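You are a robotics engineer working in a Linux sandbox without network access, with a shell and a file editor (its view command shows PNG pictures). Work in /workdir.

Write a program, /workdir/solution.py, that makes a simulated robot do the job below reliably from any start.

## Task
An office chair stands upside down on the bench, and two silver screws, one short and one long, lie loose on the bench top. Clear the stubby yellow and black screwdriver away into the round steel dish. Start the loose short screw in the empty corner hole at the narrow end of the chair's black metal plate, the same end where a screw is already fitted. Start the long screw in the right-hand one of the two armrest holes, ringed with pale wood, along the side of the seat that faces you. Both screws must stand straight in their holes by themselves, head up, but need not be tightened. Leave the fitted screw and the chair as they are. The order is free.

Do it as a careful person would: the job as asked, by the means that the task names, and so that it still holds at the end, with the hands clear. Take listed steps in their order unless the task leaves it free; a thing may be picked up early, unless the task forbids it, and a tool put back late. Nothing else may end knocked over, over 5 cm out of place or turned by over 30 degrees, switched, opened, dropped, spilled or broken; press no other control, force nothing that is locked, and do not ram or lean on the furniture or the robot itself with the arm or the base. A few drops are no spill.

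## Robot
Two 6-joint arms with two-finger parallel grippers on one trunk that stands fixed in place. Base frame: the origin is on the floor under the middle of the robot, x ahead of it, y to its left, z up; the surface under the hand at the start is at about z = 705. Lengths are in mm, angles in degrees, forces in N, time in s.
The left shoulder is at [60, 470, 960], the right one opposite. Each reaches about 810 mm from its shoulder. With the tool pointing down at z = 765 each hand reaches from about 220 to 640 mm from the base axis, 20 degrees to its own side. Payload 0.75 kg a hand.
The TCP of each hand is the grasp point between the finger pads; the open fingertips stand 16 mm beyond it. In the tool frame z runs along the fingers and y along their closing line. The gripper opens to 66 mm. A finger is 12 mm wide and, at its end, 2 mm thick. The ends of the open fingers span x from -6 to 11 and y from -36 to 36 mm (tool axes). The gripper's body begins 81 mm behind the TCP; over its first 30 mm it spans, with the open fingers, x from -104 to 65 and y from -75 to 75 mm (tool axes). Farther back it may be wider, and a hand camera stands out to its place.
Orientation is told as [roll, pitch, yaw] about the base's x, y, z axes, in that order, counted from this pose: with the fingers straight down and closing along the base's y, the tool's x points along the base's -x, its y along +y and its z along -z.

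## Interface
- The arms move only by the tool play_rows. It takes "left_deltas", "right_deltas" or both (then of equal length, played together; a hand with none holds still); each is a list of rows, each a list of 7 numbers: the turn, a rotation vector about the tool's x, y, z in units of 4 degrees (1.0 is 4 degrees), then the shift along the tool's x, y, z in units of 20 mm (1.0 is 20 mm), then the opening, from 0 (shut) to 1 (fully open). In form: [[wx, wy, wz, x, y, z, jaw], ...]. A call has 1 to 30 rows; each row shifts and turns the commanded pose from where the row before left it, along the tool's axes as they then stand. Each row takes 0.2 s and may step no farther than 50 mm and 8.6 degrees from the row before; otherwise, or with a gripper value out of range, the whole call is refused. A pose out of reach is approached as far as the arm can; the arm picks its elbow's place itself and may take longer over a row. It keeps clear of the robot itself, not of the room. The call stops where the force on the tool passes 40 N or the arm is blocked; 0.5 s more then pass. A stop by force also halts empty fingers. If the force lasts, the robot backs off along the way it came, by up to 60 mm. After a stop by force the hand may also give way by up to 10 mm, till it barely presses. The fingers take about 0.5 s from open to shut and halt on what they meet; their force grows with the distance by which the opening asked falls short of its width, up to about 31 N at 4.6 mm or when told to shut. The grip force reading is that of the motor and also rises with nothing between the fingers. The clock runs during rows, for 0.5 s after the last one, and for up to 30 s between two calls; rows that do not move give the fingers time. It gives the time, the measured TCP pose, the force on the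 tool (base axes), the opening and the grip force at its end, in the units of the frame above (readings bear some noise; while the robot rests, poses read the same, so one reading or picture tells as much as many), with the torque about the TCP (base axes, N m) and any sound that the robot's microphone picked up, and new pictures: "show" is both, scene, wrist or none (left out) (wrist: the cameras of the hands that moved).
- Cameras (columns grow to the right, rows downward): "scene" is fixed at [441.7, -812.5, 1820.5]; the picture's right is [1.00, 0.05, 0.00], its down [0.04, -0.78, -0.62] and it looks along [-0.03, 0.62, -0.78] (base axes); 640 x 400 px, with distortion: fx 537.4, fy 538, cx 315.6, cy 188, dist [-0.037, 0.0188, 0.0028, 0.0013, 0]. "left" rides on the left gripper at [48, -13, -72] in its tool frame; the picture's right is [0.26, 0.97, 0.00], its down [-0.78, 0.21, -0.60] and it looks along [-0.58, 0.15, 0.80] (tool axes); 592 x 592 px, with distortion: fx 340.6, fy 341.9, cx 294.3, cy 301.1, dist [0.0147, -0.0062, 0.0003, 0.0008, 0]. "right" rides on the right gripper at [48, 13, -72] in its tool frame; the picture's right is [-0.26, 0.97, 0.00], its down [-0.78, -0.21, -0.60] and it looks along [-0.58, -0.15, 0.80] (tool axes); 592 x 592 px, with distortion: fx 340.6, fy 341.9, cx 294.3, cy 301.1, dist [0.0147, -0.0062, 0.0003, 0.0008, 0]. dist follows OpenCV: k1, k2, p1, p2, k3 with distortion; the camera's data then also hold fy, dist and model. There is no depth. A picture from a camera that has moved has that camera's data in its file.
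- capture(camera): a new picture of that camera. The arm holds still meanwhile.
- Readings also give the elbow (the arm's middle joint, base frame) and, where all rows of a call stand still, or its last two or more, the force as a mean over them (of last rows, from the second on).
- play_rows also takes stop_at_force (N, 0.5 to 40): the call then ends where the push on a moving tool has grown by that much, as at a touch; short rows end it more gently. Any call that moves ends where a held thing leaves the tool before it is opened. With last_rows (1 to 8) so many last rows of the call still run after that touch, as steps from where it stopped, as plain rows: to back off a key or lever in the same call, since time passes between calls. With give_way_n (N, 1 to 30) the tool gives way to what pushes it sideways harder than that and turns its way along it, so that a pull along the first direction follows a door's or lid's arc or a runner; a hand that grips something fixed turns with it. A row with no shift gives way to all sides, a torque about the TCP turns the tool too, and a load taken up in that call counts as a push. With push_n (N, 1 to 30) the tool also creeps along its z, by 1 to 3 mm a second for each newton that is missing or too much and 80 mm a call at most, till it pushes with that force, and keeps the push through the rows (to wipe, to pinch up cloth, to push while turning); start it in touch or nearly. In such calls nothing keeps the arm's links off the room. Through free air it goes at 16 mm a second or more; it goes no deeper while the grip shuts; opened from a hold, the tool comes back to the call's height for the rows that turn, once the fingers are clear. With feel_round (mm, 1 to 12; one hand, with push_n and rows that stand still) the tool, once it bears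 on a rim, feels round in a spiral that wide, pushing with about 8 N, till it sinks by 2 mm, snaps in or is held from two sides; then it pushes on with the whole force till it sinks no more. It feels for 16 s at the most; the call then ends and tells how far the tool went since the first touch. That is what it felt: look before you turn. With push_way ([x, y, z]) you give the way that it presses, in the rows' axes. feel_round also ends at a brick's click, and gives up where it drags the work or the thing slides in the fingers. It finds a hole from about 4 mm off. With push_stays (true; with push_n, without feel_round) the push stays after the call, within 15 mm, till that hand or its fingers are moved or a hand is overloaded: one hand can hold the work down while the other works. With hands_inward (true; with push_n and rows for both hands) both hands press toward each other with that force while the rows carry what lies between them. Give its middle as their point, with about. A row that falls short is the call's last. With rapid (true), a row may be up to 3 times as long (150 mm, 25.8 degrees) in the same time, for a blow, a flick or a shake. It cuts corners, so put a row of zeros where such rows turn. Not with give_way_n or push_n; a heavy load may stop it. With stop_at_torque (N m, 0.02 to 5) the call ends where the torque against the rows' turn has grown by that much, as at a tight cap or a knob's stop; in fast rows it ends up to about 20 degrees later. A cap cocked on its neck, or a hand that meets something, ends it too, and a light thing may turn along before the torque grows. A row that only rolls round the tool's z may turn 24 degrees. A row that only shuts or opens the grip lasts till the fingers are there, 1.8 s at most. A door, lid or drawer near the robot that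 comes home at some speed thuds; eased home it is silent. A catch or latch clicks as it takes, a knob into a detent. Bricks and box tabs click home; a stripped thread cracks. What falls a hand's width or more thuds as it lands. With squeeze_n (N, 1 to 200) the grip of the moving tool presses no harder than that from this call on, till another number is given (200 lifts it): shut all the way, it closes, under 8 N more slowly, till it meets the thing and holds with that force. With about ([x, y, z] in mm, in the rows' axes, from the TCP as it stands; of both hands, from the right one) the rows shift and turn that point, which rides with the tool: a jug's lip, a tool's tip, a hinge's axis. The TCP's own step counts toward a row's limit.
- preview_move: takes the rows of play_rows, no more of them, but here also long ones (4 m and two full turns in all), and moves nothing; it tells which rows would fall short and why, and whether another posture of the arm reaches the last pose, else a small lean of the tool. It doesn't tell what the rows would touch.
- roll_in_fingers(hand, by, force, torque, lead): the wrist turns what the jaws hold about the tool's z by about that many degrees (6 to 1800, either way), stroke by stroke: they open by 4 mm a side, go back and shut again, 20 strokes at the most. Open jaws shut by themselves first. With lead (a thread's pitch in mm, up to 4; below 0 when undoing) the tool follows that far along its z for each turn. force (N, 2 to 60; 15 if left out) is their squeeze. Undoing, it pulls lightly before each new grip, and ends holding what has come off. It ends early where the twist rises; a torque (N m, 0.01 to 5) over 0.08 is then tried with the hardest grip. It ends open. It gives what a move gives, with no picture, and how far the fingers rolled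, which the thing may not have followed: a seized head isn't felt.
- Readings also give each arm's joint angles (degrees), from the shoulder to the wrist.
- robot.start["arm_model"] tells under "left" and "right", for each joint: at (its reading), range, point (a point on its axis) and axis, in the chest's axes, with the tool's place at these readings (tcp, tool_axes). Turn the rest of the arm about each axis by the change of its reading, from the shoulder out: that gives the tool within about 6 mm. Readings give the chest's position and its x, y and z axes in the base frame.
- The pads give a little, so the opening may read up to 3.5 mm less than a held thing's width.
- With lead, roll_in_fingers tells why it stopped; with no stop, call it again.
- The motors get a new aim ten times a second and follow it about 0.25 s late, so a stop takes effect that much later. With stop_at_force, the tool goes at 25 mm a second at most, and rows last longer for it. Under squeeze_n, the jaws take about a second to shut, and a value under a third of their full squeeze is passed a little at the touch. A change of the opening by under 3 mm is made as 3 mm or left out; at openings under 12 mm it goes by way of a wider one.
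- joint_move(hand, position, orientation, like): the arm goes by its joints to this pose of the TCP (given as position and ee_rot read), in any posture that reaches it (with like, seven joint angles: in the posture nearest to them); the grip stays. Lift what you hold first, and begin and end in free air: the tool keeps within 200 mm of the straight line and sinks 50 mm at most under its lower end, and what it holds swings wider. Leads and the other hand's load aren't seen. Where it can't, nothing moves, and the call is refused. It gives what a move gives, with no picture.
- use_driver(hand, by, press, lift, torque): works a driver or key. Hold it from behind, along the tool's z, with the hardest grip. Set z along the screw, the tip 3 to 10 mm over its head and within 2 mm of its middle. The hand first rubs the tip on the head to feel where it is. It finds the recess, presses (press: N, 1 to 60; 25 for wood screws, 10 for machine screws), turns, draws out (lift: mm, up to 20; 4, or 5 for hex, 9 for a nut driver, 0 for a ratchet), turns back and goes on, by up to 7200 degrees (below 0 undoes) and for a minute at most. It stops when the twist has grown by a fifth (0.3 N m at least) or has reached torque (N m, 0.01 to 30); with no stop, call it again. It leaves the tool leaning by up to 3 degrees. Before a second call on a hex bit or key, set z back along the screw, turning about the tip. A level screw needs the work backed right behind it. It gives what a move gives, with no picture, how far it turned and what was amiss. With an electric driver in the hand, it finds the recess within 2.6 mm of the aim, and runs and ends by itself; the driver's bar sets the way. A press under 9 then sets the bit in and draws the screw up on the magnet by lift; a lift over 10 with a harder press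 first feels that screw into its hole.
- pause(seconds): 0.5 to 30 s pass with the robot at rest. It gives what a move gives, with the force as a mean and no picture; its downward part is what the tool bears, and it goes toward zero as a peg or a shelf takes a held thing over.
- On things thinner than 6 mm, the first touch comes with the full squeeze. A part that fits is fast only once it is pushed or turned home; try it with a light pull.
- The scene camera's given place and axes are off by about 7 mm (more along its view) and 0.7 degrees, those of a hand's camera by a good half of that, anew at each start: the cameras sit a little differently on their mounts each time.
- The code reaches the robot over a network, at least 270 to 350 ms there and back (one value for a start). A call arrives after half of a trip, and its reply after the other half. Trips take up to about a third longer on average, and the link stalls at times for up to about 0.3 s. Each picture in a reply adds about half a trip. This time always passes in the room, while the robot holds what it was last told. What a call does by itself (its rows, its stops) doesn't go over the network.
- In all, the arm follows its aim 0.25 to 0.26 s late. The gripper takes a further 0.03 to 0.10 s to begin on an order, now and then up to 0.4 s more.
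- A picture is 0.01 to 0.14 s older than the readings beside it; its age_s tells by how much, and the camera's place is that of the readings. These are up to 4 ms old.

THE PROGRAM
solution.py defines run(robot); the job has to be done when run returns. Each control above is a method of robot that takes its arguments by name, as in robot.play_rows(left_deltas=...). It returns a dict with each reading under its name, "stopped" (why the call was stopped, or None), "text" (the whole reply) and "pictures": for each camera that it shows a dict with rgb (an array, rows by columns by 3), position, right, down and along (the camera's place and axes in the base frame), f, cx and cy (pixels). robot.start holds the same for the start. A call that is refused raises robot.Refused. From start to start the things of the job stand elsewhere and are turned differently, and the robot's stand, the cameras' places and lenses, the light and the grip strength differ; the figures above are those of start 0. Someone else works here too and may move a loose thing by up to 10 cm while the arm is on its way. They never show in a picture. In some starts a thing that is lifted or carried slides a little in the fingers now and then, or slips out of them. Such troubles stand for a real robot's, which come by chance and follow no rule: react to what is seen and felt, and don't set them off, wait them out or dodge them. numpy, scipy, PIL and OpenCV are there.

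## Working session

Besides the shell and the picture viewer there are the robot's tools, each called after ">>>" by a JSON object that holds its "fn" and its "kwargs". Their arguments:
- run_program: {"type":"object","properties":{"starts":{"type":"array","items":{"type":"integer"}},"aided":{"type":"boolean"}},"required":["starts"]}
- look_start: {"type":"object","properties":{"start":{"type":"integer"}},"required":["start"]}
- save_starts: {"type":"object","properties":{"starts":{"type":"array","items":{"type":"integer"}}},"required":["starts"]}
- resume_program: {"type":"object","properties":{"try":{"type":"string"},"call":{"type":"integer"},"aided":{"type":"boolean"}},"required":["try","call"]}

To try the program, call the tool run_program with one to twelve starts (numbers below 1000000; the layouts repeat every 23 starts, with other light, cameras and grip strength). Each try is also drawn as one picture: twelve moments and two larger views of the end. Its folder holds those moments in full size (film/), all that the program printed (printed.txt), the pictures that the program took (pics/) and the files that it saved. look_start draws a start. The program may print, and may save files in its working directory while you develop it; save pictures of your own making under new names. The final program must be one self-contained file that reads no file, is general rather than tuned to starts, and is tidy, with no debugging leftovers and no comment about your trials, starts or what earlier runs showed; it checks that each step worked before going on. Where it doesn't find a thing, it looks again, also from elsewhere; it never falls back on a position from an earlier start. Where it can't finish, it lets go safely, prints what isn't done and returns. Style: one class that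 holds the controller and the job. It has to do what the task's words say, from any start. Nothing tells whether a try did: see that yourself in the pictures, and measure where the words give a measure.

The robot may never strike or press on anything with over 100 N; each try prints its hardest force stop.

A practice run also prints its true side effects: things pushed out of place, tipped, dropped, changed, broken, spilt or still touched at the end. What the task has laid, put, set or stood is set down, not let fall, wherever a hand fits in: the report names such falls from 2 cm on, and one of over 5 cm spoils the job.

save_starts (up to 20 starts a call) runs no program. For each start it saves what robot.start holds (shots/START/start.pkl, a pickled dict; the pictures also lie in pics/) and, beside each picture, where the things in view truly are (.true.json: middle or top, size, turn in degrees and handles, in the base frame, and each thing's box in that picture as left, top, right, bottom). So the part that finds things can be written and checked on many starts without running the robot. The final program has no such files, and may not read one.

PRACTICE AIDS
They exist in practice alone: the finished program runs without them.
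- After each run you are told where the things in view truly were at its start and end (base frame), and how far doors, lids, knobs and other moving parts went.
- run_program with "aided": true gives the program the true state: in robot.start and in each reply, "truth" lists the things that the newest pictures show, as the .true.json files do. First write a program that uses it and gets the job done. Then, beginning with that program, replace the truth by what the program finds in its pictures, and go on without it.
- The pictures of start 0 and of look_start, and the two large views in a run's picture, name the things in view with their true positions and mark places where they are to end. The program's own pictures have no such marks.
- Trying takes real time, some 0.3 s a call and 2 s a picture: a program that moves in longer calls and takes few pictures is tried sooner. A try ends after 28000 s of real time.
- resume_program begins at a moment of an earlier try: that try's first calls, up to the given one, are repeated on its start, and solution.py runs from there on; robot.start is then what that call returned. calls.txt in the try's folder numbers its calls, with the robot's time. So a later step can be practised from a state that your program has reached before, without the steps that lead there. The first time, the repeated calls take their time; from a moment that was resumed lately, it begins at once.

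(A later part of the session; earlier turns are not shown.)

```bash
cd /workdir && cat parts/60_steps.py
```

```text
    # ------------------------------------------------------------------ looking round

    def look_round(self, outlooks):
        """Pictures from both hands, drawn back over the slab."""
        return [self.remember(self.photograph(hand)) for hand in sorted(HANDS, key=lambda hand: hand != self.working)
                for outlook in outlooks if self.travel(hand, self.drawn_back(hand, *outlook))]

    def look_at(self, hands, target, elevation=80., azimuth=None, distance=85.):
        """A picture of a point from as near the wished side, height and distance as one of the hands can get, or None."""
        azimuths, tilts, rolls, distances = combinations(range(0, 360, 12), range(0, 90, 10), (0, 45, 90, 180, -90, -45),
                                                         (85, 120, 170, 230))
        axes = leaning(azimuths, tilts, rolls)
        places = target - axes[..., 2] * distances[:, None]
        options = []
        for hand in hands:
            sight = target - places - axes @ self.arms[hand].camera_place
            wish = leaning(bearing(sight) if azimuth is None else azimuth, 90 - elevation)[..., 2]
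            hidden = np.min([self.chair_distance(target - unit(sight) * back) for back in (30, 60, 100, 150)], axis=0) < 3
            cost = 5 * length(unit(sight) - wish) + np.abs(distances - distance) / 60 + np.abs(rolls) / 360 + 10 * hidden
            options.append(self.choose(hand, places, axes, cost + (hand != self.working) / 2, 0))
        for option in sorted(filter(None, options), key=lambda option: option.cost):
            if self.travel(option.hand, option.entry):
                return self.photograph(option.hand)
        return None

    def survey(self):
        """Draws both hands back, calibrates them on the room, and finds the chair with its legs."""
        for hand in HANDS:
            self.remember(self.view_from(hand, self.robot.start['pictures'][hand]))
            self.line_to(hand, np.r_[140, self.pose(hand)[0][1:]])
        for hand in HANDS:
            self.travel(hand, self.parked(hand))
        for outlooks in OUTLOOKS, MORE_OUTLOOKS:
            self.look_round(outlooks)
            self.calibrate()
            self.chair = self.find_chair()
            if self.chair:
                break
        else:
            raise RuntimeError('the chair was not found')
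        for hand in HANDS:
            toward = bearing(self.chair.place - [190, -self.arms[hand].sign * 210, 0]) * self.arms[hand].sign
            if self.travel(hand, self.drawn_back(hand, (190, 210, 1000), toward, 62)):
                self.remember(self.photograph(hand))
        turn, score = self.find_legs()
        if score > .05:
            self.chair.rods = np.vstack([CHAIR_RODS] + [self.leg(turn + 72 * k) for k in range(5)])
        self.last_seen = dict.fromkeys(('dish', 'screwdriver', *SCREW_LENGTHS), (self.chair.place * [.5, .5, 0] + self.bench * UP))
        for dish in self.find_dish(self.views):
            self.last_seen['dish'] = dish.place
        things = self.find('screwdriver', self.views, self.on_chair(np.array([-100, 0, 0])), 250)
        things += self.find_screws(self.views, np.array([420, 0, self.bench]), 450)
        for thing in sorted(things, key=lambda thing: thing.score):
            self.last_seen[thing.name] = thing.place
        self.bare_bench = self.find_bare_bench(self.last_seen['long screw'])

    def on_chair(self, spot):
        return self.chair.place + spot @ self.chair.axes.T

    def locate(self, name):
        """Finds a loose thing by a close look: where it was last seen, or else where a new look round suggests."""
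        near = self.last_seen[name]
        for outlooks in None, OUTLOOKS, MORE_OUTLOOKS:
            guesses = [thing.place for thing in self.find(name, self.look_round(outlooks), near, 320)] if outlooks else [near]
            for guess, elevation in product(guesses[:3], (80, 55)):
                view = self.look_at(HANDS, guess, elevation, distance=200 if name == 'dish' else 85)
                found = self.find(name, [view], guess, 130) if view else []
                if found:
                    self.last_seen[name] = found[0].place
                    return found[0]
        raise RuntimeError(f'the {name} was not found')

    def locate_hole(self, name):
        """Finds a screw's hole where the lines of sight of three low looks from different sides cross.

        The looks are kept, each with the place that it gives for the hole, to see the screw from there later.
        """
        near = self.on_chair(HOLES[name])
        sights = []
        for elevation, azimuth in product((35, 50), (-55, 0, 55, 30, -30, -80, 80)):
            view = self.look_at(HANDS, near + 10 * UP, elevation, self.chair.heading + azimuth)
            sight = view and self.find_hole(name, view, near, 25)
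            if not sight:
                continue
            sight.hand, sight.posture = view.hand, self.joints(view.hand)
            for first, second in zip(*np.triu_indices(len(sights), 1)):
                looks = [sights[first], sights[second], sight]
                place, miss = self.crossing(looks)
                spread = np.linalg.svd(unit([look.way[:2] for look in looks]))[1][1]
                if miss < 4 and spread > .7 and abs(place[2] - near[2]) < LEVEL_DOUBT:
                    for look in looks:
                        look.place = look.eye + look.way * ((place - look.eye) @ look.way)
                    return Record(place=place, looks=looks, depth=BORE_DEPTH + HOLES[name][2], stood=None)
            sights.append(sight)
        raise RuntimeError(f'the hole for the {name} was not found')

    # ------------------------------------------------------------------ moving what lies on a top

    @staticmethod
    def grasp_axes(direction, pitch, bank, roll):
        """Tool axes that close across a lying thing, leaning along it by the pitch and sideways by the bank."""
        return about_z(direction) @ about_x(bank) @ leaning(0., pitch, roll)

    @staticmethod
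    def fingertip_level(places, axes, opening):
        return places[..., 2] + axes[..., 2, :] @ FINGER_END - np.abs(axes[..., 2, :2]) @ [6, opening / 2 + 2]

    def grasp_places(self, middle, axes, level, opening):
        """Where the TCP has to be for the pads to take a thing round this middle, with the fingertips just on the top."""
        places = middle - 4 * axes[..., 2] + (2 * axes[..., 2:, 0] - FINGER_END[0]) * axes[..., 0]
        return places + axes[..., 2] * (np.maximum(level - self.fingertip_level(places, axes, opening), 0) / axes[..., 2, 2])[..., None]

    def plan_transfer(self, thing, spots, directions, cost):
        """The hand and poses that best take a lying thing and lay it down with its grip at one of the spots."""
        banks = np.linspace(-thing.bank, thing.bank, 7)
        index, end_banks = combinations(range(len(spots)), banks)
        index = index.astype(int)
        plans = []
        for hand, pitch, roll in product(HANDS, (0, -12, 12, -24, 24, -36, 36), (0, 180)):
            axes = self.grasp_axes(thing.heading, pitch, banks, roll)
            places = self.grasp_places(thing.grip, axes, thing.place[2], thing.opening)
            take = self.choose(hand, places, axes, np.abs(banks) / 6 + abs(pitch) / 15)
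            if take:
                axes = self.grasp_axes(directions[index], pitch, end_banks, roll)
                places = spots[index] - axes @ ((thing.grip - take.place) @ take.axes)
                leave = self.choose(hand, places, axes, cost[index] + np.abs(end_banks) / 6)
                plans += [(take, leave)] if leave else []
        if not plans:
            raise RuntimeError(f'no hand can move the {thing.name}')
        return min(plans, key=lambda plan: plan[0].cost + plan[1].cost)

    def see_again(self, hand, thing, level):
        """A lying thing as a picture from just above it shows it on a top at this level; None if it lies otherwise now."""
        view = self.photograph(hand)
        eye = self.camera(hand, view.joints)[0]
        near = eye + (thing.place - eye) * (eye[2] - level) / (eye[2] - thing.place[2])
        if thing.name in SCREW_LENGTHS:
            found = [self.fit_lying_screw(thing.name, [view], near, 6., thing.heading + np.array([-15, 15]))]
        else:
            found = self.find_driver([view], near, 20)
        return next((new for new in found if new.score > .08 and abs(wrap(new.heading - thing.heading)) < 20
                     and length(new.place - near) < 25), None)

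    def straddle(self, thing, take):
        """Sets the open fingertips down on both sides of a lying thing; returns the thing as last seen, or None.

        The touch tells the true level of the top. A screw is looked at again from there, and the fingers are set anew if they are off.
        """
        hand, direction = take.hand, thing.heading
        self.line_to(hand, take.place + 40 * UP, take.axes)
        level = thing.place[2]
        for touches in range(5):
            thing = self.see_again(hand, thing, level)
            if thing is None:
                return None
            axes = about_z(thing.heading - direction) @ take.axes
            place = self.grasp_places(thing.grip, axes, level, thing.opening)
            if touches and (np.abs((place - self.pose(hand)[0]) @ axes) < [2, 5, 3]).all():
                return thing
            if touches:
                self.lift(hand, 8)
            rest = self.come_down(hand, place, axes, 4 if touches else LEVEL_DOUBT)
            if rest is None or rest[2] > place[2] + LEVEL_DOUBT + 3:
                return None
            if thing.name not in SCREW_LENGTHS:
                return thing
            level = self.fingertip_level(*self.pose(hand), thing.opening)
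        return None

    def pick_up(self, thing, take):
        """Grips and lifts a lying thing; returns how it is held, or None."""
        hand = take.hand
        if not self.travel(hand, take.entry):
            return None
        self.set_jaws(hand, thing.opening)
        seen = self.straddle(thing, take)
        if seen:
            place, axes = self.pose(hand)
            if abs(self.set_jaws(hand, 0) / thing.width - 1) < .2:
                self.taken_from = Record(hand=hand, place=place, axes=axes, thing=seen,
                                         entry=self.joints_for(hand, place + RISE * UP, axes))
                self.lift(hand, RISE)
                return self.hold_of(seen, place, axes) if self.still_held() else None
            self.set_jaws(hand, thing.opening)
        self.withdraw(hand)
        return None

    @staticmethod
    def hold_of(thing, place, axes):
        """A thing's grip in the tool's axes, and a screw's tip and axis, once the pads have centred it."""
        hold = Record(name=thing.name, grip=(thing.grip - place) @ axes * [1, 0, 1], tips=[])
        if thing.name in SCREW_LENGTHS:
            hold.axis = unit(thing.axis @ axes * [1, 0, 1])
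            hold.tip = hold.grip - hold.axis * (SCREW_LENGTHS[thing.name] - HEAD_HEIGHT / 2)
        return hold

    def still_held(self):
        """Whether the fingers still have what they took; if not, it is to be looked for under the hand."""
        hand, thing = self.taken_from.hand, self.taken_from.thing
        self.play(hand, [self.still_row(hand)] * 2)
        if self.width(hand) > .25 * thing.width:
            return True
        place = self.pose(hand)[0]
        self.last_seen[thing.name] = np.r_[place[:2], self.level_under(place)]
        self.withdraw(hand)
        return False

    def carry(self, goal):
        """Takes the held thing to the posture above a pose; tells whether it got there, and lays it back if it can't."""
        for _ in range(3):
            arrived = self.travel(goal.hand, goal.entry)
            if not self.still_held():
                return False
            if arrived:
                return True
        self.put_back()
        return False

    def lay_down(self, leave, thing):
        """Lowers the held thing till it lies, and lets go of it."""
        self.come_down(leave.hand, leave.place, leave.axes, LEVEL_DOUBT, leeway=2.)
        place, axes = self.pose(leave.hand)
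        self.last_seen[thing.name] = np.r_[place[:2], self.level_under(place)]
        self.set_jaws(leave.hand, thing.width + 14)
        self.withdraw(leave.hand)

    def put_back(self):
        """Lays what is held where it was taken from or, if the way there is barred, on what is under the hand."""
        leave = self.taken_from
        if not self.travel(leave.hand, leave.entry):
            place, axes = self.pose(leave.hand)
            leave = Record(hand=leave.hand, place=np.r_[place[:2], self.level_under(place) + 16], axes=axes, thing=leave.thing)
        self.lay_down(leave, leave.thing)

    def withdraw(self, hand):
        """Lifts the empty hand clear and opens it."""
        self.taken_from = None
        place = self.pose(hand)[0]
        self.lift(hand, max(self.level_under(place, 20) + RISE + 20 - place[2], 0))
        self.set_jaws(hand, FULL_OPENING)

    def clear_driver(self):
        """Lays the stubby screwdriver in the middle of the dish, and sees that it lies there."""
        self.obstacles.pop('dish', None)
        for _ in range(8):
            dish, driver = self.locate('dish'), self.locate('screwdriver')
            if length((driver.place + BELLY * heading(driver.heading) - dish.place)[:2]) < DISH_RADIUS / 2:
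                return
            directions = np.arange(0., 360, 15)
            spots = dish.place + (DISH_FLOOR + HANDLE_RADIUS) * UP - .8 * BELLY * heading(directions)
            take, leave = self.plan_transfer(driver, spots, directions, np.zeros(len(spots)))
            if self.pick_up(driver, take) and self.carry(leave):
                found = self.find_dish([self.photograph(leave.hand)])
                if found and length(found[0].place - dish.place) < 15:
                    leave.place = leave.place + found[0].place - dish.place
                    self.lay_down(leave, driver)
                else:
                    self.put_back()
        raise RuntimeError('it would not stay in the dish')
```

```bash
cd /workdir && cat parts/50_find.py
```

```text
    # ------------------------------------------------------------------ finding things

    @staticmethod
    def lay_pattern(points, cues, turns):
        """Where and how turned a pattern scores highest; a cue is a map, spots of the pattern and their weights."""
        grain = points[1, 0, 0] - points[0, 0, 0]
        best = Record(score=-np.inf)
        for turn in turns:
            score = sum(weight * np.roll(cue, -np.round(about_z(turn)[:2, :2] @ spot[:2] / grain).astype(int), (0, 1))
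                        for cue, spots, weights in cues for spot, weight in zip(spots, weights))
            if score.max() > best.score:
                best = Record(score=score.max(), heading=turn, axes=about_z(turn), place=points[peak(score)])
        return best

    def find_chair(self):
        """Lays the pattern of pale armrest holes, black parts and grey cloth on a map of the seat's level."""
        points, colour = self.mosaic(self.views, np.array([620, 0, self.bench + SEAT_THICKNESS]), 600, 3.)
        pale, shade = np.log(colour.min(2)), disc_mean(np.log(colour.mean(2)), 3)
        wood = np.clip(disc_mean(pale, 3) - np.maximum(disc_mean(pale, 13, 8), -.3), 0, .6)
        chair = self.lay_pattern(points, [(wood, ARMREST_HOLES, [1.5, 2, .7, .4]),
                                          (np.clip(-shade, -.3, .5), BLACK_SPOTS, [.5] * 6),
                                          (.2 - np.clip(np.abs(shade - .1), .2, .8), CLOTH_SPOTS, [.7] * 5)], range(-70, 71))
        chair.rods = np.vstack([CHAIR_RODS] + [self.leg(turn) for turn in range(0, 360, 12)])
        chair.berth = LEG_BERTH
        return chair if chair.score > 2 else None

    @staticmethod
    def leg(turn):
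        return np.c_[LEG_RODS[:, :3] @ about_z(turn).T, LEG_RODS[:, 3:6] @ about_z(turn).T, LEG_RODS[:, 6]]

    def find_legs(self):
        """Turns the five legs until they lie on the dark bars that the pictures show above the seat."""
        turns = np.arange(360)
        axis = LEG_RODS[0, :3] + np.linspace(.4, .95, 12)[:, None] * (LEG_RODS[0, 3:6] - LEG_RODS[0, :3])
        points = self.chair.place + axis @ (self.chair.axes @ about_z(turns)).swapaxes(1, 2)
        total, count = np.zeros(360), np.zeros(360)
        for view in self.views:
            sight = points - self.camera(view.hand, view.joints)[0]
            across = 34 * unit(np.cross(sight, points[:, -1:] - points[:, :1]))
            spots = self.pixels(view, np.array([points, points + across, points - across]))
            seen = (sample(np.pad(self.free_sight(view, 8)[1:-1, 1:-1], 1), spots) > 0).all(0)
            on, above, below = sample(view.shade, spots)
            total += (seen * np.clip(np.minimum(above, below) - on, -.3, 1)).sum(1)
            count += seen.sum(1)
        scores = total.reshape(5, 72).sum(0) / (count.reshape(5, 72).sum(0) + 20)
        scores = ndimage.gaussian_filter1d(scores, 2, mode='wrap')
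        return scores.argmax(), scores.max()

    def find_dish(self, views):
        """The dish: the round edges of its bright rim and floor, each looked for at its own height."""
        distances = self.grid(np.zeros(3), DISH_RADIUS + 10, 2.)[..., :2]
        outward, distances = unit(distances + 1e-6), length(distances)
        scores = []
        for height, edges in (DISH_HEIGHT, ((DISH_RADIUS - 7, 1), (DISH_RADIUS - 1, -1))), (DISH_FLOOR, ((FLOOR_RADIUS, -1),)):
            points, colour = self.mosaic(views, np.array([380, 0, self.bench + height]), 480, 2.)
            slopes = np.stack(np.gradient(np.log(colour.mean(2))), axis=-1)
            slopes *= (ndimage.minimum_filter((colour != 1).any(2), 3) / (length(slopes) + .06))[..., None]
            ring = sum(sign * np.exp(-((distances - radius) / 3) ** 2) for radius, sign in edges)
            scores.append(sum(cv2.filter2D(slopes[..., k], -1, ring * outward[..., k]) for k in (0, 1)) / np.abs(ring).sum())
        score = np.sqrt(np.prod(np.maximum(scores, 0), axis=0)) * (self.chair_distance(points) > DISH_RADIUS / 2)
        return [Record(name='dish', place=points[peak(score)] - DISH_FLOOR * UP, score=score.max())] * int(score.max() > .15)

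    def find_driver(self, views, near, reach):
        """The stubby screwdriver on a level top: a yellow belly between black collars and yellow rings, then bright steel."""
        points, colour = self.mosaic(views, near + 1.3 * HANDLE_RADIUS * UP, reach + 70, 1.5)
        red, green, blue = np.moveaxis(np.log(np.float32(colour)), 2, 0)
        yellow = np.clip(5 * (np.minimum(red, green) - blue - np.abs(red - green) / 2 - .3), 0, 1)
        yellow[~self.lies_at(points, near[2], 20)] = 0
        steel = np.clip(disc_mean(blue, 2) - disc_mean(blue, 8, 5), 0, .5) * (disc_mean(yellow, 25) > .01)
        belly = [(-5, -7), (-5, 7), (4, -7), (4, 7), (12, -4), (12, 4)]
        rings = [(-27.5, -8), (-27.5, 0), (-27.5, 8), (30, -4), (30, 4)]
        plain = [(-19, -8), (-19, 0), (-19, 8), (0, -23), (0, 23), (20, -18), (20, 18), (42, 0), (42, -14), (42, 14), (-42, 0)]
        driver = self.lay_pattern(points, [(np.minimum(disc_mean(yellow, 3.5), .5), belly, [1] * 6),
                                           (np.minimum(disc_mean(yellow, 2), .15), rings, [2] * 5),
                                           (disc_mean(yellow, 1.5), plain, [-1] * 11),
                                           (steel, [(38, 0), (47, 0)], [.7, .7])], range(0, 360, 4))
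        driver.place = np.r_[driver.place[:2], near[2]]
        return [Record(name='screwdriver', place=driver.place, heading=driver.heading, score=driver.score,
                       grip=driver.place + HANDLE_RADIUS * UP, bank=24., opening=54., width=31.)] * int(driver.score > 3)

    def find_bare_bench(self, near):
        """Points of the bench with room round them: it looks there as it does round a point that is known to be on it."""
        points, colour = self.mosaic(self.views, np.array([400, 0, self.bench]), 480, 6.)
        shade = cv2.GaussianBlur(np.log(colour), (0, 0), 1)
        shade -= np.median(shade[length(points - near) < 70], axis=0)
        plain = (np.abs(shade.mean(2)) < .4) & (np.ptp(shade, axis=2) < .15) & (colour != 1).any(2)
        plain &= (self.chair_distance(points) > 0) & (points[..., 0] > SLAB_FRONT + 40)
        return points[ndimage.distance_transform_edt(plain, 6.) > 45]

    def climb(self, score, start, spread, rounds=7, count=500):
        """The numbers near a first guess that score highest, found by narrowing down on the best of random ones."""
        mean, scatter = np.array(start, float), np.diag(np.square(spread))
        for _ in range(rounds):
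            guesses = self.random.multivariate_normal(mean, scatter, count)
            best = guesses[np.argsort(-score(guesses))[:count // 16]]
            mean, scatter = best.mean(0), np.cov(best.T) + scatter / 12
        return mean

    def outline_match(self, view, tips, axes, parts, blur):
        """How clearly a picture shows the outline of screws with these tips and axes.

        The parts are runs of outline points, each told by its distance from the tip, radius and angle round the
        axis. A point counts by the step in brightness across it, looked for at least blur mm to either side.
        """
        sight = tips + 12 * axes - self.camera(view.hand, view.joints)[0]
        step = max(blur, 1.2 * length(sight).mean() / view.lens[0, 0])
        sight = unit(sight)
        across = unit(np.cross(axes, sight))
        upward = np.cross(sight, across)
        backward = np.cross(across, axes) * np.sign((axes * sight).sum(-1, keepdims=True))
        tips, axes, across, upward, backward = (v[:, None, None] for v in (tips, axes, across, upward, backward))
        along, radius, angle = np.moveaxis(parts[..., None], -2, 0)
        cosine, sine = np.cos(np.radians(angle)), np.sin(np.radians(angle))
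        edge = tips + along * axes + radius * (cosine * across + sine * backward)
        spots, outer = self.pixels(view, np.array([edge, edge + step * (cosine * across - sine * upward)]))
        inside, outside, beyond = (sample(view.shade, spots + (outer - spots) * k) for k in (-1, 1, 2.5))
        steps = np.maximum(inside - outside, .7 * (outside - inside)) - .7 * np.abs(outside - beyond)
        return np.exp(np.log(np.clip(steps.mean(-1), -.02, .7) + .06).mean(-1)) - .06

    @staticmethod
    def outline(size, shank, tip=True, head=True):
        """The parts of a screw's outline that can be seen: a stretch of the shank, and perhaps the two ends."""
        run = np.linspace(0, 1, 7)
        low, high = shank
        parts = [(low + (high - low) * (half + run) / 2, SHANK_RADIUS, side) for half in (0, 1) for side in (0, 180)]
        if tip:
            parts += [(0, SHANK_RADIUS - .4, first + 50 * run) for first in (40, 90)]
        if head:
            parts += [(size - 3, HEAD_RADIUS - .2, side + 90 * (run - .5)) for side in (0, 180)]
            parts += [(size - 1.3, HEAD_RADIUS - 1.2, -50 - 80 * run)]
        return np.array([np.stack(np.broadcast_arrays(*part, run)[:3], axis=-1) for part in parts])

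    @staticmethod
    def lying(guesses, size):
        """Tips and axes of screws that lie on a level top, given the point under their middle and their heading."""
        slope = (HEAD_RADIUS - SHANK_RADIUS) / (size - 3)
        axes = unit(slope * UP - heading(guesses[..., 3]))
        return guesses[..., :3] + (SHANK_RADIUS + slope * size / 2) * UP - axes * size / 2, axes

    def lying_screw(self, name, place, direction, score=0.):
        size = SCREW_LENGTHS[name]
        tip, axis = self.lying(np.r_[place, direction], size)
        return Record(name=name, place=place, heading=direction, score=score, tip=tip, axis=axis,
                      grip=tip + axis * (size - HEAD_HEIGHT / 2), bank=12., opening=30., width=11.3)

    def fit_lying_screw(self, name, views, near, spread=2.5, directions=(-180, 180)):
        """How a screw best fits the pictures round a point of a level top, with its heading within a range."""
        size = SCREW_LENGTHS[name]
        parts, beyond = self.outline(size, (1.5, size - 7)), self.outline(size, (-8, -1.5), tip=False, head=False)

        def score(guesses, blur, parts=parts):
            return np.mean([self.outline_match(view, *self.lying(guesses, size), parts, blur) for view in views], axis=0)

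        rise = 1.5 if len(views) > 1 else .001
        rough = np.column_stack([near + self.random.normal(0, [spread, spread, rise], (3000, 3)), self.random.uniform(*directions, 3000)])
        first = rough[score(rough, 1.5).argmax()]
        fits = [self.climb(lambda guesses: score(guesses, 1.), first + [0, 0, 0, turn], [2, 2, rise, 8], 4, 300) for turn in (0, 180)]
        fits = np.array([self.climb(lambda guesses: score(guesses, 0), fit, [.6, .6, rise / 2, 2], 4, 200) for fit in fits])
        scores = score(fits, 0) - score(fits, 0, beyond) / 2
        return self.lying_screw(name, fits[scores.argmax(), :3], fits[scores.argmax(), 3], scores.max())

    def fit_upright_screw(self, name, view, tip, axis, sunk=0.):
        """A screw that is held or stands in a hole, shifted and tilted across the line of sight till it fits a picture."""
        size = SCREW_LENGTHS[name]
        parts = self.outline(size, (sunk + 1.5, size - 7), tip=not sunk)
        middle = tip + axis * size / 2
        across = unit(np.cross(axis, middle - self.camera(view.hand, view.joints)[0]))

        def moved(guesses):
            axes = unit(axis + np.tan(np.radians(guesses[..., 2:])) * across)
            return middle + guesses[..., :2] @ [across, axis] - axes * size / 2, axes

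        rough = self.climb(lambda guesses: self.outline_match(view, *moved(guesses), parts, .8), np.zeros(3), [2, 2.5, 8], 4, 1000)
        fit = self.climb(lambda guesses: self.outline_match(view, *moved(guesses), parts, 0), rough, [.5, .7, 2], 5, 300)
        return Record(tip=moved(fit)[0], axis=moved(fit)[1], across=across, aside=fit[0], raised=fit[1], lean=fit[2],
                      score=self.outline_match(view, *moved(fit[None]), parts, 0)[0])

    def find_tip(self, view, tip, axis):
        """Where a held screw really ends, and how clearly: the patch of its shape that is most unlike the picture on both sides."""
        sight = unit(tip - self.camera(view.hand, view.joints)[0])
        across = unit(np.cross(axis, sight))
        along, aside = np.arange(-60, 100)[:, None] / 10, np.arange(-60, 61) / 10
        spots = self.pixels(view, tip + along[..., None] * axis + aside[:, None] * across)
        strip = np.log(cv2.remap(np.float32(view.rgb), np.float32(spots), None, cv2.INTER_LINEAR) + 25)
        sides = [strip[:, np.abs(aside - 4.8 * side) < .6].mean(1, keepdims=True) * (.5 + side * aside[:, None] / 9.6) for side in (-1, 1)]
        unlike = np.abs(strip - sum(sides)).mean(-1)
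        unlike /= unlike + .4 * unlike[90:, 35:-35].mean() + .01
        bulge = abs(sight @ axis) / length(np.cross(sight, axis)) * np.sqrt(np.maximum((SHANK_RADIUS - .5) ** 2 - aside ** 2, 0))
        inside = ((np.abs(aside) < SHANK_RADIUS) & (along > -bulge))[30:120, 15:-15]
        weights = np.exp(-(ndimage.distance_transform_edt(inside) + ndimage.distance_transform_edt(~inside)) ** 2 / 150)
        weights /= np.where(inside, weights[inside].sum(), -weights[~inside].sum())
        score = cv2.matchTemplate(np.float32(unlike), np.float32(weights), cv2.TM_CCORR)
        row, column = peak(score)
        return tip + along[30 + row] * axis + aside[45 + column] * across, score.max()

    def sees(self, view, point, room=10.):
        spots = self.pixels(view, point + room * np.array([[1, 0, 0], [-1, 0, 0], [0, 1, 0], [0, -1, 0], [0, 0, 0]]))
        return sample(np.pad(self.free_sight(view, 3)[1:-1, 1:-1], 1), spots).all()

    def find_screws(self, views, near, reach):
        """The screws that lie on a level top."""
        points, colour = self.mosaic(views, near + 4 * UP, reach + 35, 1.5)
        shade = np.log(colour.mean(2))
        detail = np.abs(cv2.GaussianBlur(shade, (0, 0), .7) - cv2.GaussianBlur(shade, (0, 0), 3))
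        glint = disc_mean(detail, 9) / (disc_mean(detail, 22, 14) + .015)
        glint[~self.lies_at(points, near[2], 8) | (points[..., 0] < SLAB_FRONT + 10) | (length(points - near) > 1.4 * reach)] = 0
        glint[length(points - self.last_seen['dish']) < DISH_RADIUS + 15] = 0
        screws = []
        for _ in range(2 + int(reach // 80)):
            if glint.max() <= 0:
                break
            spot = points[peak(glint)]
            glint[length(points - spot) < 25] = 0
            close = sorted((view for view in views if self.sees(view, spot)),
                           key=lambda view: length(self.camera(view.hand, view.joints)[0] - spot))[:4]
            if close:
                fits = [self.fit_lying_screw(name, close, spot - 4 * UP) for name in SCREW_LENGTHS]
                screws.append(max(fits, key=lambda fit: fit.score))
        return [screw for screw in screws if screw.score > .12]

    def level_under(self, points, margin=0.):
        """The level of the seat or of the bench, whichever lies under these points; the seat counts as wider by the margin."""
        return self.bench + SEAT_THICKNESS * (self.chair_distance(points * [1, 1, 0] + (self.bench + 10) * UP) < margin)

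    def lies_at(self, points, level, margin):
        return np.abs(self.level_under(points, margin) - level) < SEAT_THICKNESS / 2

    def find(self, name, views, near, reach):
        """What looks like the named thing in these pictures, on the bench or the seat round a point, the clearest first."""
        if name == 'dish':
            return self.find_dish(views)
        finder = self.find_driver if name == 'screwdriver' else self.find_screws
        for level in sorted((self.bench, self.bench + SEAT_THICKNESS), key=lambda level: abs(level - near[2])):
            found = [thing for thing in finder(views, np.r_[near[:2], level], reach) if thing.name == name]
            if found:
                return sorted(found, key=lambda thing: -thing.score)
        return []

    def hole_regions(self, name, spots, drift):
        """What is seen round a hole's mouth, as masks: first all that is looked at, then the dark wall, then the rest.

        The drift is how far the line of sight moves along the level for every mm that it sinks.
        """
        if name == 'long screw':
            bore = length(spots) < BORE_RADIUS
            floor = bore & (length(spots + BORE_DEPTH * drift) < BORE_RADIUS)
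            return length(spots) < NUT_RADIUS + 2.5, bore & ~floor, floor, length(spots) < NUT_RADIUS
        under = spots + PLATE_THICKNESS * drift
        top, bottom = (length(np.maximum(np.abs(u @ self.chair.axes[:2, :2]) - [0, SLOT_STRETCH], 0)) - SLOT_RADIUS for u in (spots, under))
        inside = (top < 0) & (bottom < 0)
        return (top < 3, (top < -.4) & ~inside, np.abs(top) < .4, inside, inside & (length(under) < NUT_RADIUS),
                inside & (length(under) < BORE_RADIUS))

    def find_hole(self, name, view, near, reach, grain=.2):
        """The line of sight to a screw's hole, or None: where the hole's regions best account for the picture's shades."""
        eye = self.camera(view.hand, view.joints)[0]
        spots = self.grid(np.zeros(3), 11, grain)[..., :2]
        window, *regions = self.hole_regions(name, spots, (near - eye)[:2] / (eye - near)[2])
        blur = np.exp(-.8 * length(spots @ (self.pixels(view, near + np.eye(3)[:2]) - self.pixels(view, near))) ** 2)
        layers = [np.ones(window.shape), spots[..., 0], spots[..., 1]]
        layers += [cv2.filter2D(np.float64(region), -1, blur / blur.sum()) for region in regions if region.sum() > 20]
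        basis, mixing = np.linalg.qr(np.array(layers)[:, window].T)
        kernels = np.zeros((len(layers), *window.shape))
        kernels[:, window] = basis.T
        picture, seen = self.from_above(view, near, reach + 11, grain)
        picture = np.log(np.float64(picture) + 25)
        shares = np.array([cv2.filter2D(picture, -1, kernel) for kernel in kernels])
        total = cv2.filter2D((picture ** 2).sum(-1), -1, np.float64(window)) - (shares[:3] ** 2).sum((0, -1))
        score = (shares[3:] ** 2).sum((0, -1)) / (total + .005 * window.sum())
        wall = np.tensordot(np.linalg.pinv(mixing)[3], shares.sum(-1), 1)
        points = self.grid(near, reach + 11, grain)
        score *= (wall < 0) & (length(points - near) < reach) & ndimage.minimum_filter(seen, int(14 / grain))
        return Record(eye=eye, way=unit(points[peak(score)] - eye), place=points[peak(score)], score=score.max()) if score.max() > .3 else None

    @staticmethod
    def crossing(sights):
        """The point nearest to some lines of sight, and by how much the worst of them misses it."""
        across = np.array([np.eye(3) - np.outer(sight.way, sight.way) for sight in sights])
        eyes = np.array([sight.eye for sight in sights])
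        point = np.linalg.lstsq(across.sum(0), np.einsum('nij,nj->i', across, eyes))[0]
        return point, length(np.einsum('nij,nj->ni', across, point - eyes)).max()
```

```bash
cd /workdir && cat dj.py dx.py; cat ed.py mk.sh sm.sh lg.sh; cat solution.py; ls runs | tail -30
```

```text
import sys,pickle,time,os
from job import *
import job
np.set_printoptions(suppress=True,linewidth=200,precision=2)
class Fake:
    def __init__(s,start): s.start=start
def dump(j,name='state.pkl'):
    d={k:v for k,v in j.__dict__.items() if k not in ('robot','sift') and not callable(v)}
    pickle.dump(d,open(name,'wb'))
def load(name,robot=None,cls=ChairJob):
    j=cls.__new__(cls); j.__dict__.update(pickle.load(open(name,'rb'))); j.sift=cv2.SIFT_create(1200, contrastThreshold=.015); j.robot=robot
    if not isinstance(getattr(j,'obstacles',None),dict): j.obstacles={}
    for h in getattr(j,'holes',{}).values():
        if not hasattr(h,'stood'): h.stood=None
    if getattr(j,'bare_bench',None) is None and hasattr(j,'last_seen'):
        vs=j.views; j.views=vs[:16]; j.bare_bench=j.find_bare_bench(j.last_seen['long screw']); j.views=vs
    if robot is not None:
        j.take_readings(robot.start)
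        for a in j.arms.values(): a.command=a.joints+[0,-.9,0,0,0,0]
    return j
def draw(j,view,tip,axis,parts,half=40,z=5,centre=None):
    sight=unit(tip+12*axis-j.camera(view.hand,view.joints)[0]); ac=unit(np.cross(axis,sight)); bk=np.cross(ac,axis)*np.sign(axis@sight)
    al,r,an=parts.reshape(-1,3).T[...,None]; P=tip+al*axis+r*(np.cos(np.radians(an))*ac+np.sin(np.radians(an))*bk)
    return mark(j,view,P,tip+14*axis if centre is None else centre,half,z)
def mark(j,view,P,centre,half=40,z=5,text=''):
    u=j.pixels(view,P); c=np.round(j.pixels(view,centre)).astype(int)-half
    M=np.array([[z,0,-c[0]*z],[0,z,-c[1]*z]],float); im=cv2.warpAffine(view.rgb[...,::-1],M,(int(2*half*z),int(2*half*z)),flags=cv2.INTER_CUBIC)
    for p in (u-c)*z: cv2.circle(im,tuple(np.round(p).astype(int)),1,(0,0,255),-1)
    cv2.putText(im,text,(3,14),0,.5,(0,255,0))
    return im
def view_of(j,path,width=66):
    import json
    d=json.load(open(path[:-4]+'.json')); hand='left' if 'left' in os.path.basename(path) else 'right'; arm=j.arms[hand]
    R=rotation(rotation_vector(np.c_[d['right'],d['down'],d['along']]))@arm.camera_axes.T; p=np.array(d['position'])-R@arm.camera_place
    d['rgb']=cv2.imread(path)[...,::-1].copy(); v=j.view_from(hand,d); v.joints=j.joints_for(hand,p,R); v.width=width
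    return v
import contextlib,traceback,functools
def short(x):
    if isinstance(x,Record):
        if hasattr(x,'rgb'): return '<view %s %s>'%(x.hand,getattr(x,'n',''))
        return '{'+' '.join('%s=%s'%(k,short(v)) for k,v in x.__dict__.items() if k not in ('axes','thing','hold','bank','opening','width','eye','across','rods'))+'}'
    if isinstance(x,(list,tuple)): return '['+', '.join(short(v) for v in x[:4])+(',..' if len(x)>4 else '')+']'
    if isinstance(x,np.ndarray): return np.array2string(x,precision=2 if np.abs(x).max(initial=0)<2 else 1,separator=',').replace(' ','') if x.ndim==1 and x.size<8 else '<arr>'
    if isinstance(x,(float,np.floating)): return '%.2f'%x
    return str(x)
TRACE='survey find locate locate_hole plan_transfer pick_up carry lay_down put_back clear_driver plan_insertions lay_handy take_screw hover aim_at creep sink find_tip set_in leave_standing straddle see_again inspect start_screw come_down find_hole fit_upright_screw set_jaws calibrate find_dish straighten insert steer_over'.split()
class Dev(ChairJob):
    depth=0
    def __init__(s,robot):
        s.all=[]; s.calls=0; s.steps=[]; super().__init__(robot)
    def take_readings(s,reply):
        super().take_readings(reply); s.calls+=1
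        if reply.get('stopped'): print('  '*s.depth+'!!STOP',reply['stopped'],flush=True)
    def view_from(s,hand,picture):
        v=super().view_from(hand,picture); v.n=len(s.all); v.errors=s.arms[hand].errors; v.truth=s.reply.get('truth'); s.all.append(v); return v
    def travel(s,hand,goal):
        r=super().travel(hand,goal)
        if not r: print('  '*s.depth+'!!travel failed',hand,short(goal),short(s.joints(hand)),flush=True)
        return r
    point=np.zeros(3)
    def nudge(s,hand,offset,point=np.zeros(3),*a):
        s.point=point; s.busy=True; r=super().nudge(hand,offset,point,*a); s.busy=False; s.steps.append((s.calls-1,hand,offset,s.pose(hand),s.where(hand,point),s.arms[hand].command-s.arms[hand].joints)); return r
    def play(s,hand,rows,**o):
        r=super().play(hand,rows,**o)
        if len(rows)==1 and not o: s.steps.append((s.calls-1,hand,None,s.pose(hand),s.where(hand,s.point),None))
        return r
    def mark(s,name):
        dump(s,'at_%s.pkl'%name); print('MARK',name,'call',s.calls-1,flush=True)
def traced(name):
    f=getattr(ChairJob,name)
    def g(s,*a,**k):
        d=s.depth; s.depth+=1; t=time.time(); big=name in('locate','locate_hole','pick_up','set_in','inspect','lay_handy','clear_driver','start_screw','straighten')
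        if big: print('  '*d+'>%s %s @%d'%(name,short(a[0]) if a and isinstance(a[0],str) else '',s.calls-1),flush=True)
        try: r=f(s,*a,**k)
        finally: s.depth=d
        args={'find':a[:2],'find_hole':a[1:2],'fit_upright_screw':a[1:2],'come_down':a[1:2],'sink':a[1:2],'aim_at':a[2:3],'steer_over':a[1:2],'set_jaws':a[1:2]}.get(name,())
        print('  '*d+'%s%s = %s @%d %.0fs'%(name,short(args) if args else '',short(r),s.calls-1,time.time()-t),flush=True); return r
    return g
for n in TRACE:
    if hasattr(ChairJob,n): setattr(Dev,n,traced(n))
def dev_run(robot,body,state=None):
    t=time.time()
    with contextlib.redirect_stdout(open('log.txt','w')):
        j=load(state,robot,Dev) if state else Dev(robot)
        if state: j.calls-=1; j.depth=0
        try: body(j)
        except Exception: traceback.print_exc(file=sys.stdout)
        sys.stdout.flush()
    print('%.0f s'%(time.time()-t)); dump(j)

def truth(j,names=('short screw','long screw')):
    for v in j.all[::-1][:1]:
        print('TRUTH',[(t['name'],t['centre'],t.get('tilt')) for t in (v.truth or []) if t['name'] in names and abs(t['centre'][2]-779)>1.5],flush=True)
_insp=Dev.inspect
def insp(s,name):
    r=_insp(s,name); truth(s,(name,)); return r
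Dev.inspect=insp
_rel=Dev.let_go
def rel(s,name,pose):
    s.photograph(pose.hand); truth(s,(name,)); print('  '*s.depth+'RELEASE at',short(s.pose(pose.hand)[0]-pose.place)); return _rel(s,name,pose)
Dev.let_go=rel
_att=Dev.attempt
def att(s,step,*a):
    r=_att(s,step,*a); print('ATTEMPT',a,r); s.mark('c%d'%(s.calls-1)); return r
Dev.attempt=att

_hov=Dev.hover
def hov(s,plan,hold,spot):
    r=_hov(s,plan,hold,spot); v=s.all[-1]; p,R=s.pose(plan.hand)
    t=[t for t in v.truth or [] if t['name']==hold.name and t['centre'][2]>795]
    print('  '*s.depth+'HOLD',short(hold.tip),short(hold.axis),*[('true tilt %d c %s'%(t['tilt'],short((t['centre']-p)@R))) for t in t]); return r
Dev.hover=hov
from dj import *
class Lab:
    def __init__(s,j,hand,name,tip,axis,ref):
        s.j,s.h,s.name,s.ref=j,hand,name,np.array(ref,float); s.hold=Record(name=name,tip=np.array(tip,float),axis=unit(axis),tips=[]); j.arms[hand].jaw=0.; j.working=hand
        s.fw=heading(bearing(j.pose(hand)[1][:,2])); s.B=np.array([s.fw,np.cross(UP,s.fw),UP]).T; s.arm=j.arms[hand]
    def tip(s): return (s.j.where(s.h,s.hold.tip)-s.ref)@s.B
    def at(s,f,y,z): return s.ref+s.B@[f,y,z]
    def say(s,tag,photo=False):
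        j=s.j; t=''
        if photo:
            v=j.photograph(s.h); p,R=j.pose(s.h)
            fit=ChairJob.fit_upright_screw(j,s.name,v,p+R@s.hold.tip,R@s.hold.axis); tp,cl=ChairJob.find_tip(j,v,fit.tip,fit.axis)
            d=(tp-p-R@s.hold.tip)
            tr=[(t['centre'],t['tilt']) for t in v.truth or [] if t['name']==s.name and t['centre'][2]>783]
            t='seen side %.1f up %.1f lean %.1f cl %.2f %s'%(d@s.B[:,1],d[2],fit.lean,cl,tr)
        print(tag,'@%d'%(j.calls-1),short(s.tip()),'dq',np.round(s.arm.command-s.arm.joints,2),'F',np.round(np.array(j.reply[s.h+'_ft_force'])@s.B,1),t,flush=True)
    def jac(s):
        j=s.j; P,A=j.chain(s.h,j.joints(s.h)+np.r_[np.zeros((1,6)),np.eye(6)/100])[2:]
        return ((P+A@s.hold.tip)[1:]-j.where(s.h,s.hold.tip))@s.B*100
    def go(s,dqs,**o):
        rows=[]; c=s.arm.command; base=c.copy()
        for dq in dqs: rows+=s.j.rows_between(s.h,c,base+dq); c=base+dq
        s.arm.command=c; return s.j.play(s.h,rows,**o)
    def wrist(s,dy,dz):
        j=s.j; P,A=j.chain(s.h,j.joints(s.h)+np.r_[np.zeros((1,6)),np.eye(6)/100])[2:]
        roll=rotation_vector(A[1:]@A[0].T)@s.fw*100; J=s.jac()
        return np.r_[0,0,0,np.linalg.solve(np.c_[J[3:,1:],roll[3:]].T,[dy,dz,0])]
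    def free(s): return s.tip()+(s.arm.command-s.arm.joints-s.off)[3:]@s.jac()[3:]
    def sweep(s,y0,press,amp,until,top=0,step=.8,n=25,photo=False):
        a,j=s.arm,s.j
        for k in range(n):
            f=s.free(); J=s.jac(); ahead=a.joints+j.slack(s.h,a.joints)[1]
            base=np.r_[0,max(a.command[1],ahead[1]-.3)-step/J[1,2]-a.command[1],0,0,0,0]
            base=base+s.wrist(.7*(y0-f[1]),.7*(top-press-f[2]))
            s.go([base+s.wrist(amp*w,0) for w in (1,1,-1,-1,0,0)]); p=s.tip()
            print('   @%d'%(j.calls-1),short(p),'free',short(s.free()),'j2 %.2f j3 %.2f lead %.2f'%(a.joints[1],a.joints[2],(a.command-a.joints)[1]),flush=True)
            if photo and k%3==2: s.say('   photo',1)
            if p[0]>until or p[2]<top-5: break
    def zero(s,n=3):
        a=s.arm; ds=[]
        for k in range(n):
            s.go([s.wrist(w*1.5,0) for w in (1,-1,0,0)]); ds.append(a.command-a.joints)
        s.off=np.mean(ds,0); print('off',np.round(np.array(ds)[:,3:]@s.jac()[3:],1).tolist())
def sub(p,old,new,n=1):
    s=open(p).read(); assert old in s,(p,old); open(p,'w').write(s.replace(old,new,n))
def cut(p,first,last,new):
    s=open(p).read(); a=s.index(first); b=s.index(last,a) if last else len(s); open(p,'w').write(s[:a]+new+s[b:])
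H,K,M,P,C,F,S,T=['parts/%s.py'%n for n in ('00_head','10_kin','20_motion','30_plan','40_cam','50_find','60_steps','70_screws')]
cat /workdir/parts/*.py > /workdir/job.py
grep -E "^ *(>straighten|>set_in|set_in =|inspect =|TRUTH|RELEASE|ATTEMPT|!!|locate_hole =|pick_up =|>lay_handy|put_back|The |Trace|[A-Za-z]*Error)" $1/log.txt | sed "s/looks=.*depth/ /; s/name=[a-z]* screw //; s/'[a-z]* screw', //; s/tips=.*//; s/grip=[^ ]*//" | tr -s ' ' | cut -c1-${2:-90} | tr '\n' '|' | sed 's/| *>/\n>/g; s/|ATTEMPT/\nATTEMPT/g; s/| *pick_up/\npick_up/g'; echo
grep -v "set_jaws\|hover =\|fit_upright.*NEVER\|find_tipXX\|dish\|take_screw =" $1/log.txt | sed 's/fit_upright_screw/fus/; s/tip=[^ ]* axis=[^ ]* //; s/name=[a-z]* screw //; s/entry=[^}]*//g; s/<view \([lr]\)[a-z]* /<\1/g' | tr -s ' ' | cut -c1-${2:-170}
import sys,glob; sys.path.insert(0,'/workdir')
from dx import *
def body(j):
    j.steps=[]; j.all=[]; j.calls=257
    L=Lab(j,'left','short screw',[17.7,-.8,26.],[-.73,.03,-.68],[589.2,-24.4,785.5]); h='left'; a=L.arm
    R=rotation(L.B[:,1]*10)@j.pose(h)[1]
    j.line_to(h,L.at(-3,0,30)-R@L.hold.tip,R); j.line_to(h,L.at(-3,0,20)-R@L.hold.tip,R); L.say('tilted',1); print(a.joints,L.jac())
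    ChairJob.come_down(j,h,L.at(-3,0,2.5),R,0,L.hold.tip,1.,FINE_STEP); L.say('above',1)
    L.go([np.r_[0,-.6,0,0,0,0]]); L.zero(); L.say('zeroed')
    L.sweep(0,1.5,1.3,5,photo=True); L.say('end',1)
def run(robot): dev_run(robot,body,state='/workdir/runs/046_start9/at_c134.pkl')
029_start1
029_start9
030_start9
031_start9
032_start9
033_start9
034_start9
035_start14
035_start3
036_start3
037_start3
038_start3
039_start3
040_start3
041_start3
042_start3
043_start3
044_start3
045_start3
046_start1
046_start14
046_start2
046_start3
046_start4
046_start9
047_start3
048_start3
049_start3
050_start3
051_start9
```

```bash
cd /workdir && cut -c1-170 runs/051_start9/log.txt | head -60; echo; cut -c1-170 runs/050_start3/log.txt | head -70
```

```text
tilted @259 [-3.5,0.1,14.] dq [ 0.14  0.42  0.59  0.12 -0.42 -0.13] F [-30.6  -0.7   2.3] seen side 0.1 up -0.1 lean -1.4 cl 0.41 [([592.0, -21.0, 813.0], 10)]
[41.28 67.74 27.1   3.74 49.49 -1.79] [[ -0.15 -12.58   0.  ]
 [ -2.8    0.04 -12.58]
 [ -3.83   0.05  -7.34]
 [ -0.04  -3.11  -0.02]
 [ -3.33   0.07  -2.13]
 [  0.    -0.31   0.  ]]
sink[[587.,-22.4,788.]] = [585.9,-22.1,781.6] @263 3s
above @264 [-4.,-0.6,-4.1] dq [ 0.16  0.5  -1.48 -0.41  1.34  0.32] F [24.8 -0.1 -1.7] seen side 0.1 up 8.3 lean -1.5 cl 0.29 [([592.0, -21.0, 795.0], 9)]
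off [[-5.1, -0.2, -3.2], [-1.5, 0.3, -0.9], [-3.1, 0.7, -1.9]]
zeroed @268 [-5.,-0.9,-4.1] dq [ 0.09 -0.09 -1.37 -0.22  0.92  0.28] F [28.   0.9 -3.2] 
   @269 [-0.8,-1.,4.9] free [1.7,-0.8,6.6] j2 69.07 j3 26.39 lead 0.54
   @270 [-6.9,0.3,1.4] free [-8.1,1.1,0.6] j2 68.85 j3 26.82 lead 0.82
   @271 [-9.5,0.4,1.5] free [-9.5,0.2,1.5] j2 68.79 j3 26.61 lead 0.95
   photo @272 [-9.5,0.4,1.5] dq [ 0.13  0.95 -0.87  0.03  0.97 -0.1 ] F [0.6 1.7 2.5] seen side -0.9 up -0.3 lean 1.2 cl 0.18 [([589.0, -18.0, 801.0], 6)]
   @273 [-11.1,0.9,1.2] free [-12.,1.5,0.7] j2 68.89 j3 26.26 lead 0.91
   @274 [-15.,0.1,1.] free [-15.,0.5,1.] j2 68.52 j3 26.65 lead 1.35
   @275 [-17.,-0.6,1.] free [-17.1,0.2,1.] j2 68.56 j3 26.34 lead 1.37
   photo @276 [-17.,-0.6,1.1] dq [ 0.26  1.38 -0.58 -0.36  0.96  0.6 ] F [-2.4  0.3  4.6] seen side -1.0 up 3.0 lean 0.8 cl 0.33 [([584.0, -15.0, 801.0], 1)]
   @277 [-20.1,-0.8,0.8] free [-19.7,-0.7,1.] j2 68.50 j3 26.18 lead 1.50
   @278 [-22.8,-0.5,-0.] free [-21.2,-0.5,0.8] j2 68.75 j3 25.52 lead 1.31
   @279 [-24.5,-0.5,-0.8] free [-24.4,-0.5,-0.7] j2 68.75 j3 25.52 lead 1.38
   photo @280 [-24.3,-0.6,-0.8] dq [ 0.18  1.48 -0.02 -0.24  1.15  0.5 ] F [26.6  0.8  8.7] seen side -1.4 up 8.1 lean 4.0 cl 0.22 [([580.0, -12.0, 801.0], 14)]
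   @281 [-26.3,-0.4,-1.3] free [-23.7,-0.9,-0.1] j2 68.89 j3 25.14 lead 1.30
   @282 [-28.2,-0.8,-2.4] free [-29.,-0.3,-2.8] j2 68.35 j3 26.34 lead 1.90
   @283 [-25.5,-0.4,-2.6] free [-26.1,-0.4,-2.9] j2 68.75 j3 25.78 lead 1.57
   photo @284 [-25.5,-0.4,-2.6] dq [ 0.08  1.78 -0.49 -0.09  1.45  0.36] F [26.3 -0.3  9.1] seen side -1.6 up 3.2 lean 2.3 cl 0.22 [([580.0, -12.0, 801.0], 20)]
   @285 [-26.1,1.8,-5.9] free [-24.,2.,-5.] j2 69.04 j3 25.77 lead 1.35
end @286 [-26.2,1.8,-6.1] dq [ 0.26  1.38 -0.14 -0.19  0.45  0.54] F [11.6  1.4  7.1] seen side 1.3 up 4.8 lean -4.5 cl 0.18 [([580.0, -10.0, 801.0], 25)]

{'stopped': None, 'every row is in reach': '', 'pictures': {}}
every row is in reach
left hand would fall short: row 1 (row 1: joint 2 at its end (1 is at the shoulder); short by 337.0 mm and 0.0 degrees; no clear posture reaches the last pose from here)
['clock: 590.9', 'left_position: [633.0, 83.2, 838.4]', 'left_ee_rot: [3.4, -47.3, -57.7]', 'left_ft_force: [2.4, -0.3, -8.1]', 'left_mean force: [1.71, -0.91, -8.35]', '
['right_elbow: [20.9, -595.0, 1236.1]', 'chest position: [-0.1, 0.0, 960.0]', 'chest axes: [[1.0, 0.0, 0.0], [0.0, 1.0, 0.0], [0.0, 0.0, 1.0]]'] 593.7
anchor [ 29.03  49.15  57.46  34.71  31.96 -50.33] [-0.03 -0.31 -0.09  0.1  -0.01 -0.02]
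[4, -5, 5, 10, 10, 10] [ 0.15 -2.83 -0.52  0.03  0.75  0.57]
[0, 0, 0, 0, 0, 0] [-0.03 -0.6  -0.63 -0.13 -0.6  -0.05]
[-3, -5, -3, -10, -5, -10] [-0.39 -2.95 -1.04  0.66 -0.31 -0.73]
[0, 0, 0, 0, 0, 0] [ 0.05 -0.41  0.05  0.45  0.   -0.27]
[3, -12, 15, 20, 20, 30] [ 0.08 -2.97  0.17  0.33  0.16  0.26]
[0, 0, 0, 0, 0, 0] [-0.16 -0.44 -0.77  0.2  -0.57 -0.28]
[4, -5, 5, 10, 10, 10] [ 0.06 -3.08  0.04  0.42  0.12  0.22]
[0, 0, 0, 0, 0, 0] [-0.05 -0.29 -1.03 -0.19 -0.52  0.01]
[-3, -5, -3, -10, -5, -10] [-0.16 -3.07 -0.76  0.47 -0.36 -0.34]
[0, 0, 0, 0, 0, 0] [ 0.09 -0.37 -0.09  0.14  0.27  0.04]
[3, -12, 15, 20, 20, 30] [ 0.09 -2.97  0.43  0.75 -0.14 -0.09]
[0, 0, 0, 0, 0, 0] [-0.18 -0.33 -1.1   0.16 -0.15 -0.41]
[4, -5, 5, 10, 10, 10] [-0.   -2.73 -0.24  0.62  0.31 -0.22]
[0, 0, 0, 0, 0, 0] [-0.01 -0.08 -1.38 -0.37 -0.25  0.56]
[-3, -5, -3, -10, -5, -10] [-0.04 -2.91 -1.15 -0.7  -0.18  0.41]
[0, 0, 0, 0, 0, 0] [ 0.23 -0.03 -0.57  0.01  0.09  0.5 ]
[3, -12, 15, 20, 20, 30] [ 0.02 -2.62 -0.32  0.28  0.37  0.14]
[0, 0, 0, 0, 0, 0] [-0.23 -0.2  -0.68  0.76 -0.83 -0.77]
dither [-0.13 -0.98 -0.7   0.34  0.03 -0.02]
dither [-0.03 -1.33 -1.15 -0.55  0.1   0.7 ]
dither [ 0.06 -1.39 -0.74  0.19 -0.06  0.04]
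```

```bash
cd /workdir && cat runs/046_start1/calls.txt | sed -n 175,200p | cut -c1-200; cat t18.py; ls runs/046_start1/pics | wc -l
```

```text
175 342.8 s play_rows
176 343.9 s play_rows
177 345.1 s play_rows
178 346.1 s play_rows
179 347.6 s play_rows
180 348.8 s play_rows
181 350.2 s play_rows
182 351.4 s play_rows
183 352.6 s play_rows
184 353.8 s play_rows
185 355.0 s play_rows
186 356.2 s play_rows
187 357.4 s play_rows
188 358.6 s play_rows
189 359.7 s play_rows
190 360.9 s play_rows
191 362.1 s play_rows
192 363.3 s play_rows
193 364.5 s play_rows
194 365.7 s play_rows
195 366.9 s play_rows
196 368.1 s play_rows
197 369.3 s play_rows
198 370.5 s play_rows
199 371.5 s play_rows
200 372.9 s play_rows
from dj import *
import sys
j=load(sys.argv[1]+'/state.pkl'); a,b=int(sys.argv[2]),int(sys.argv[3]); hp=j.holes[sys.argv[4]+' screw'].place; last=-9
for c,hand,off,(p,R),tip,f in j.steps:
    if a<=c<=b:
        fw=heading(bearing(R[:,2])); B=np.array([fw,np.cross(UP,fw),UP]).T
        if c>last+1: print('\n@%d'%c,end=' ')
        print('%.1f/%.1f/%.1f%s'%(*((tip-hp)@B),'' if off is None else 'v' if off[2]<0 else '^' if off[2]>0 else '*'),end=' '); last=c
340
```

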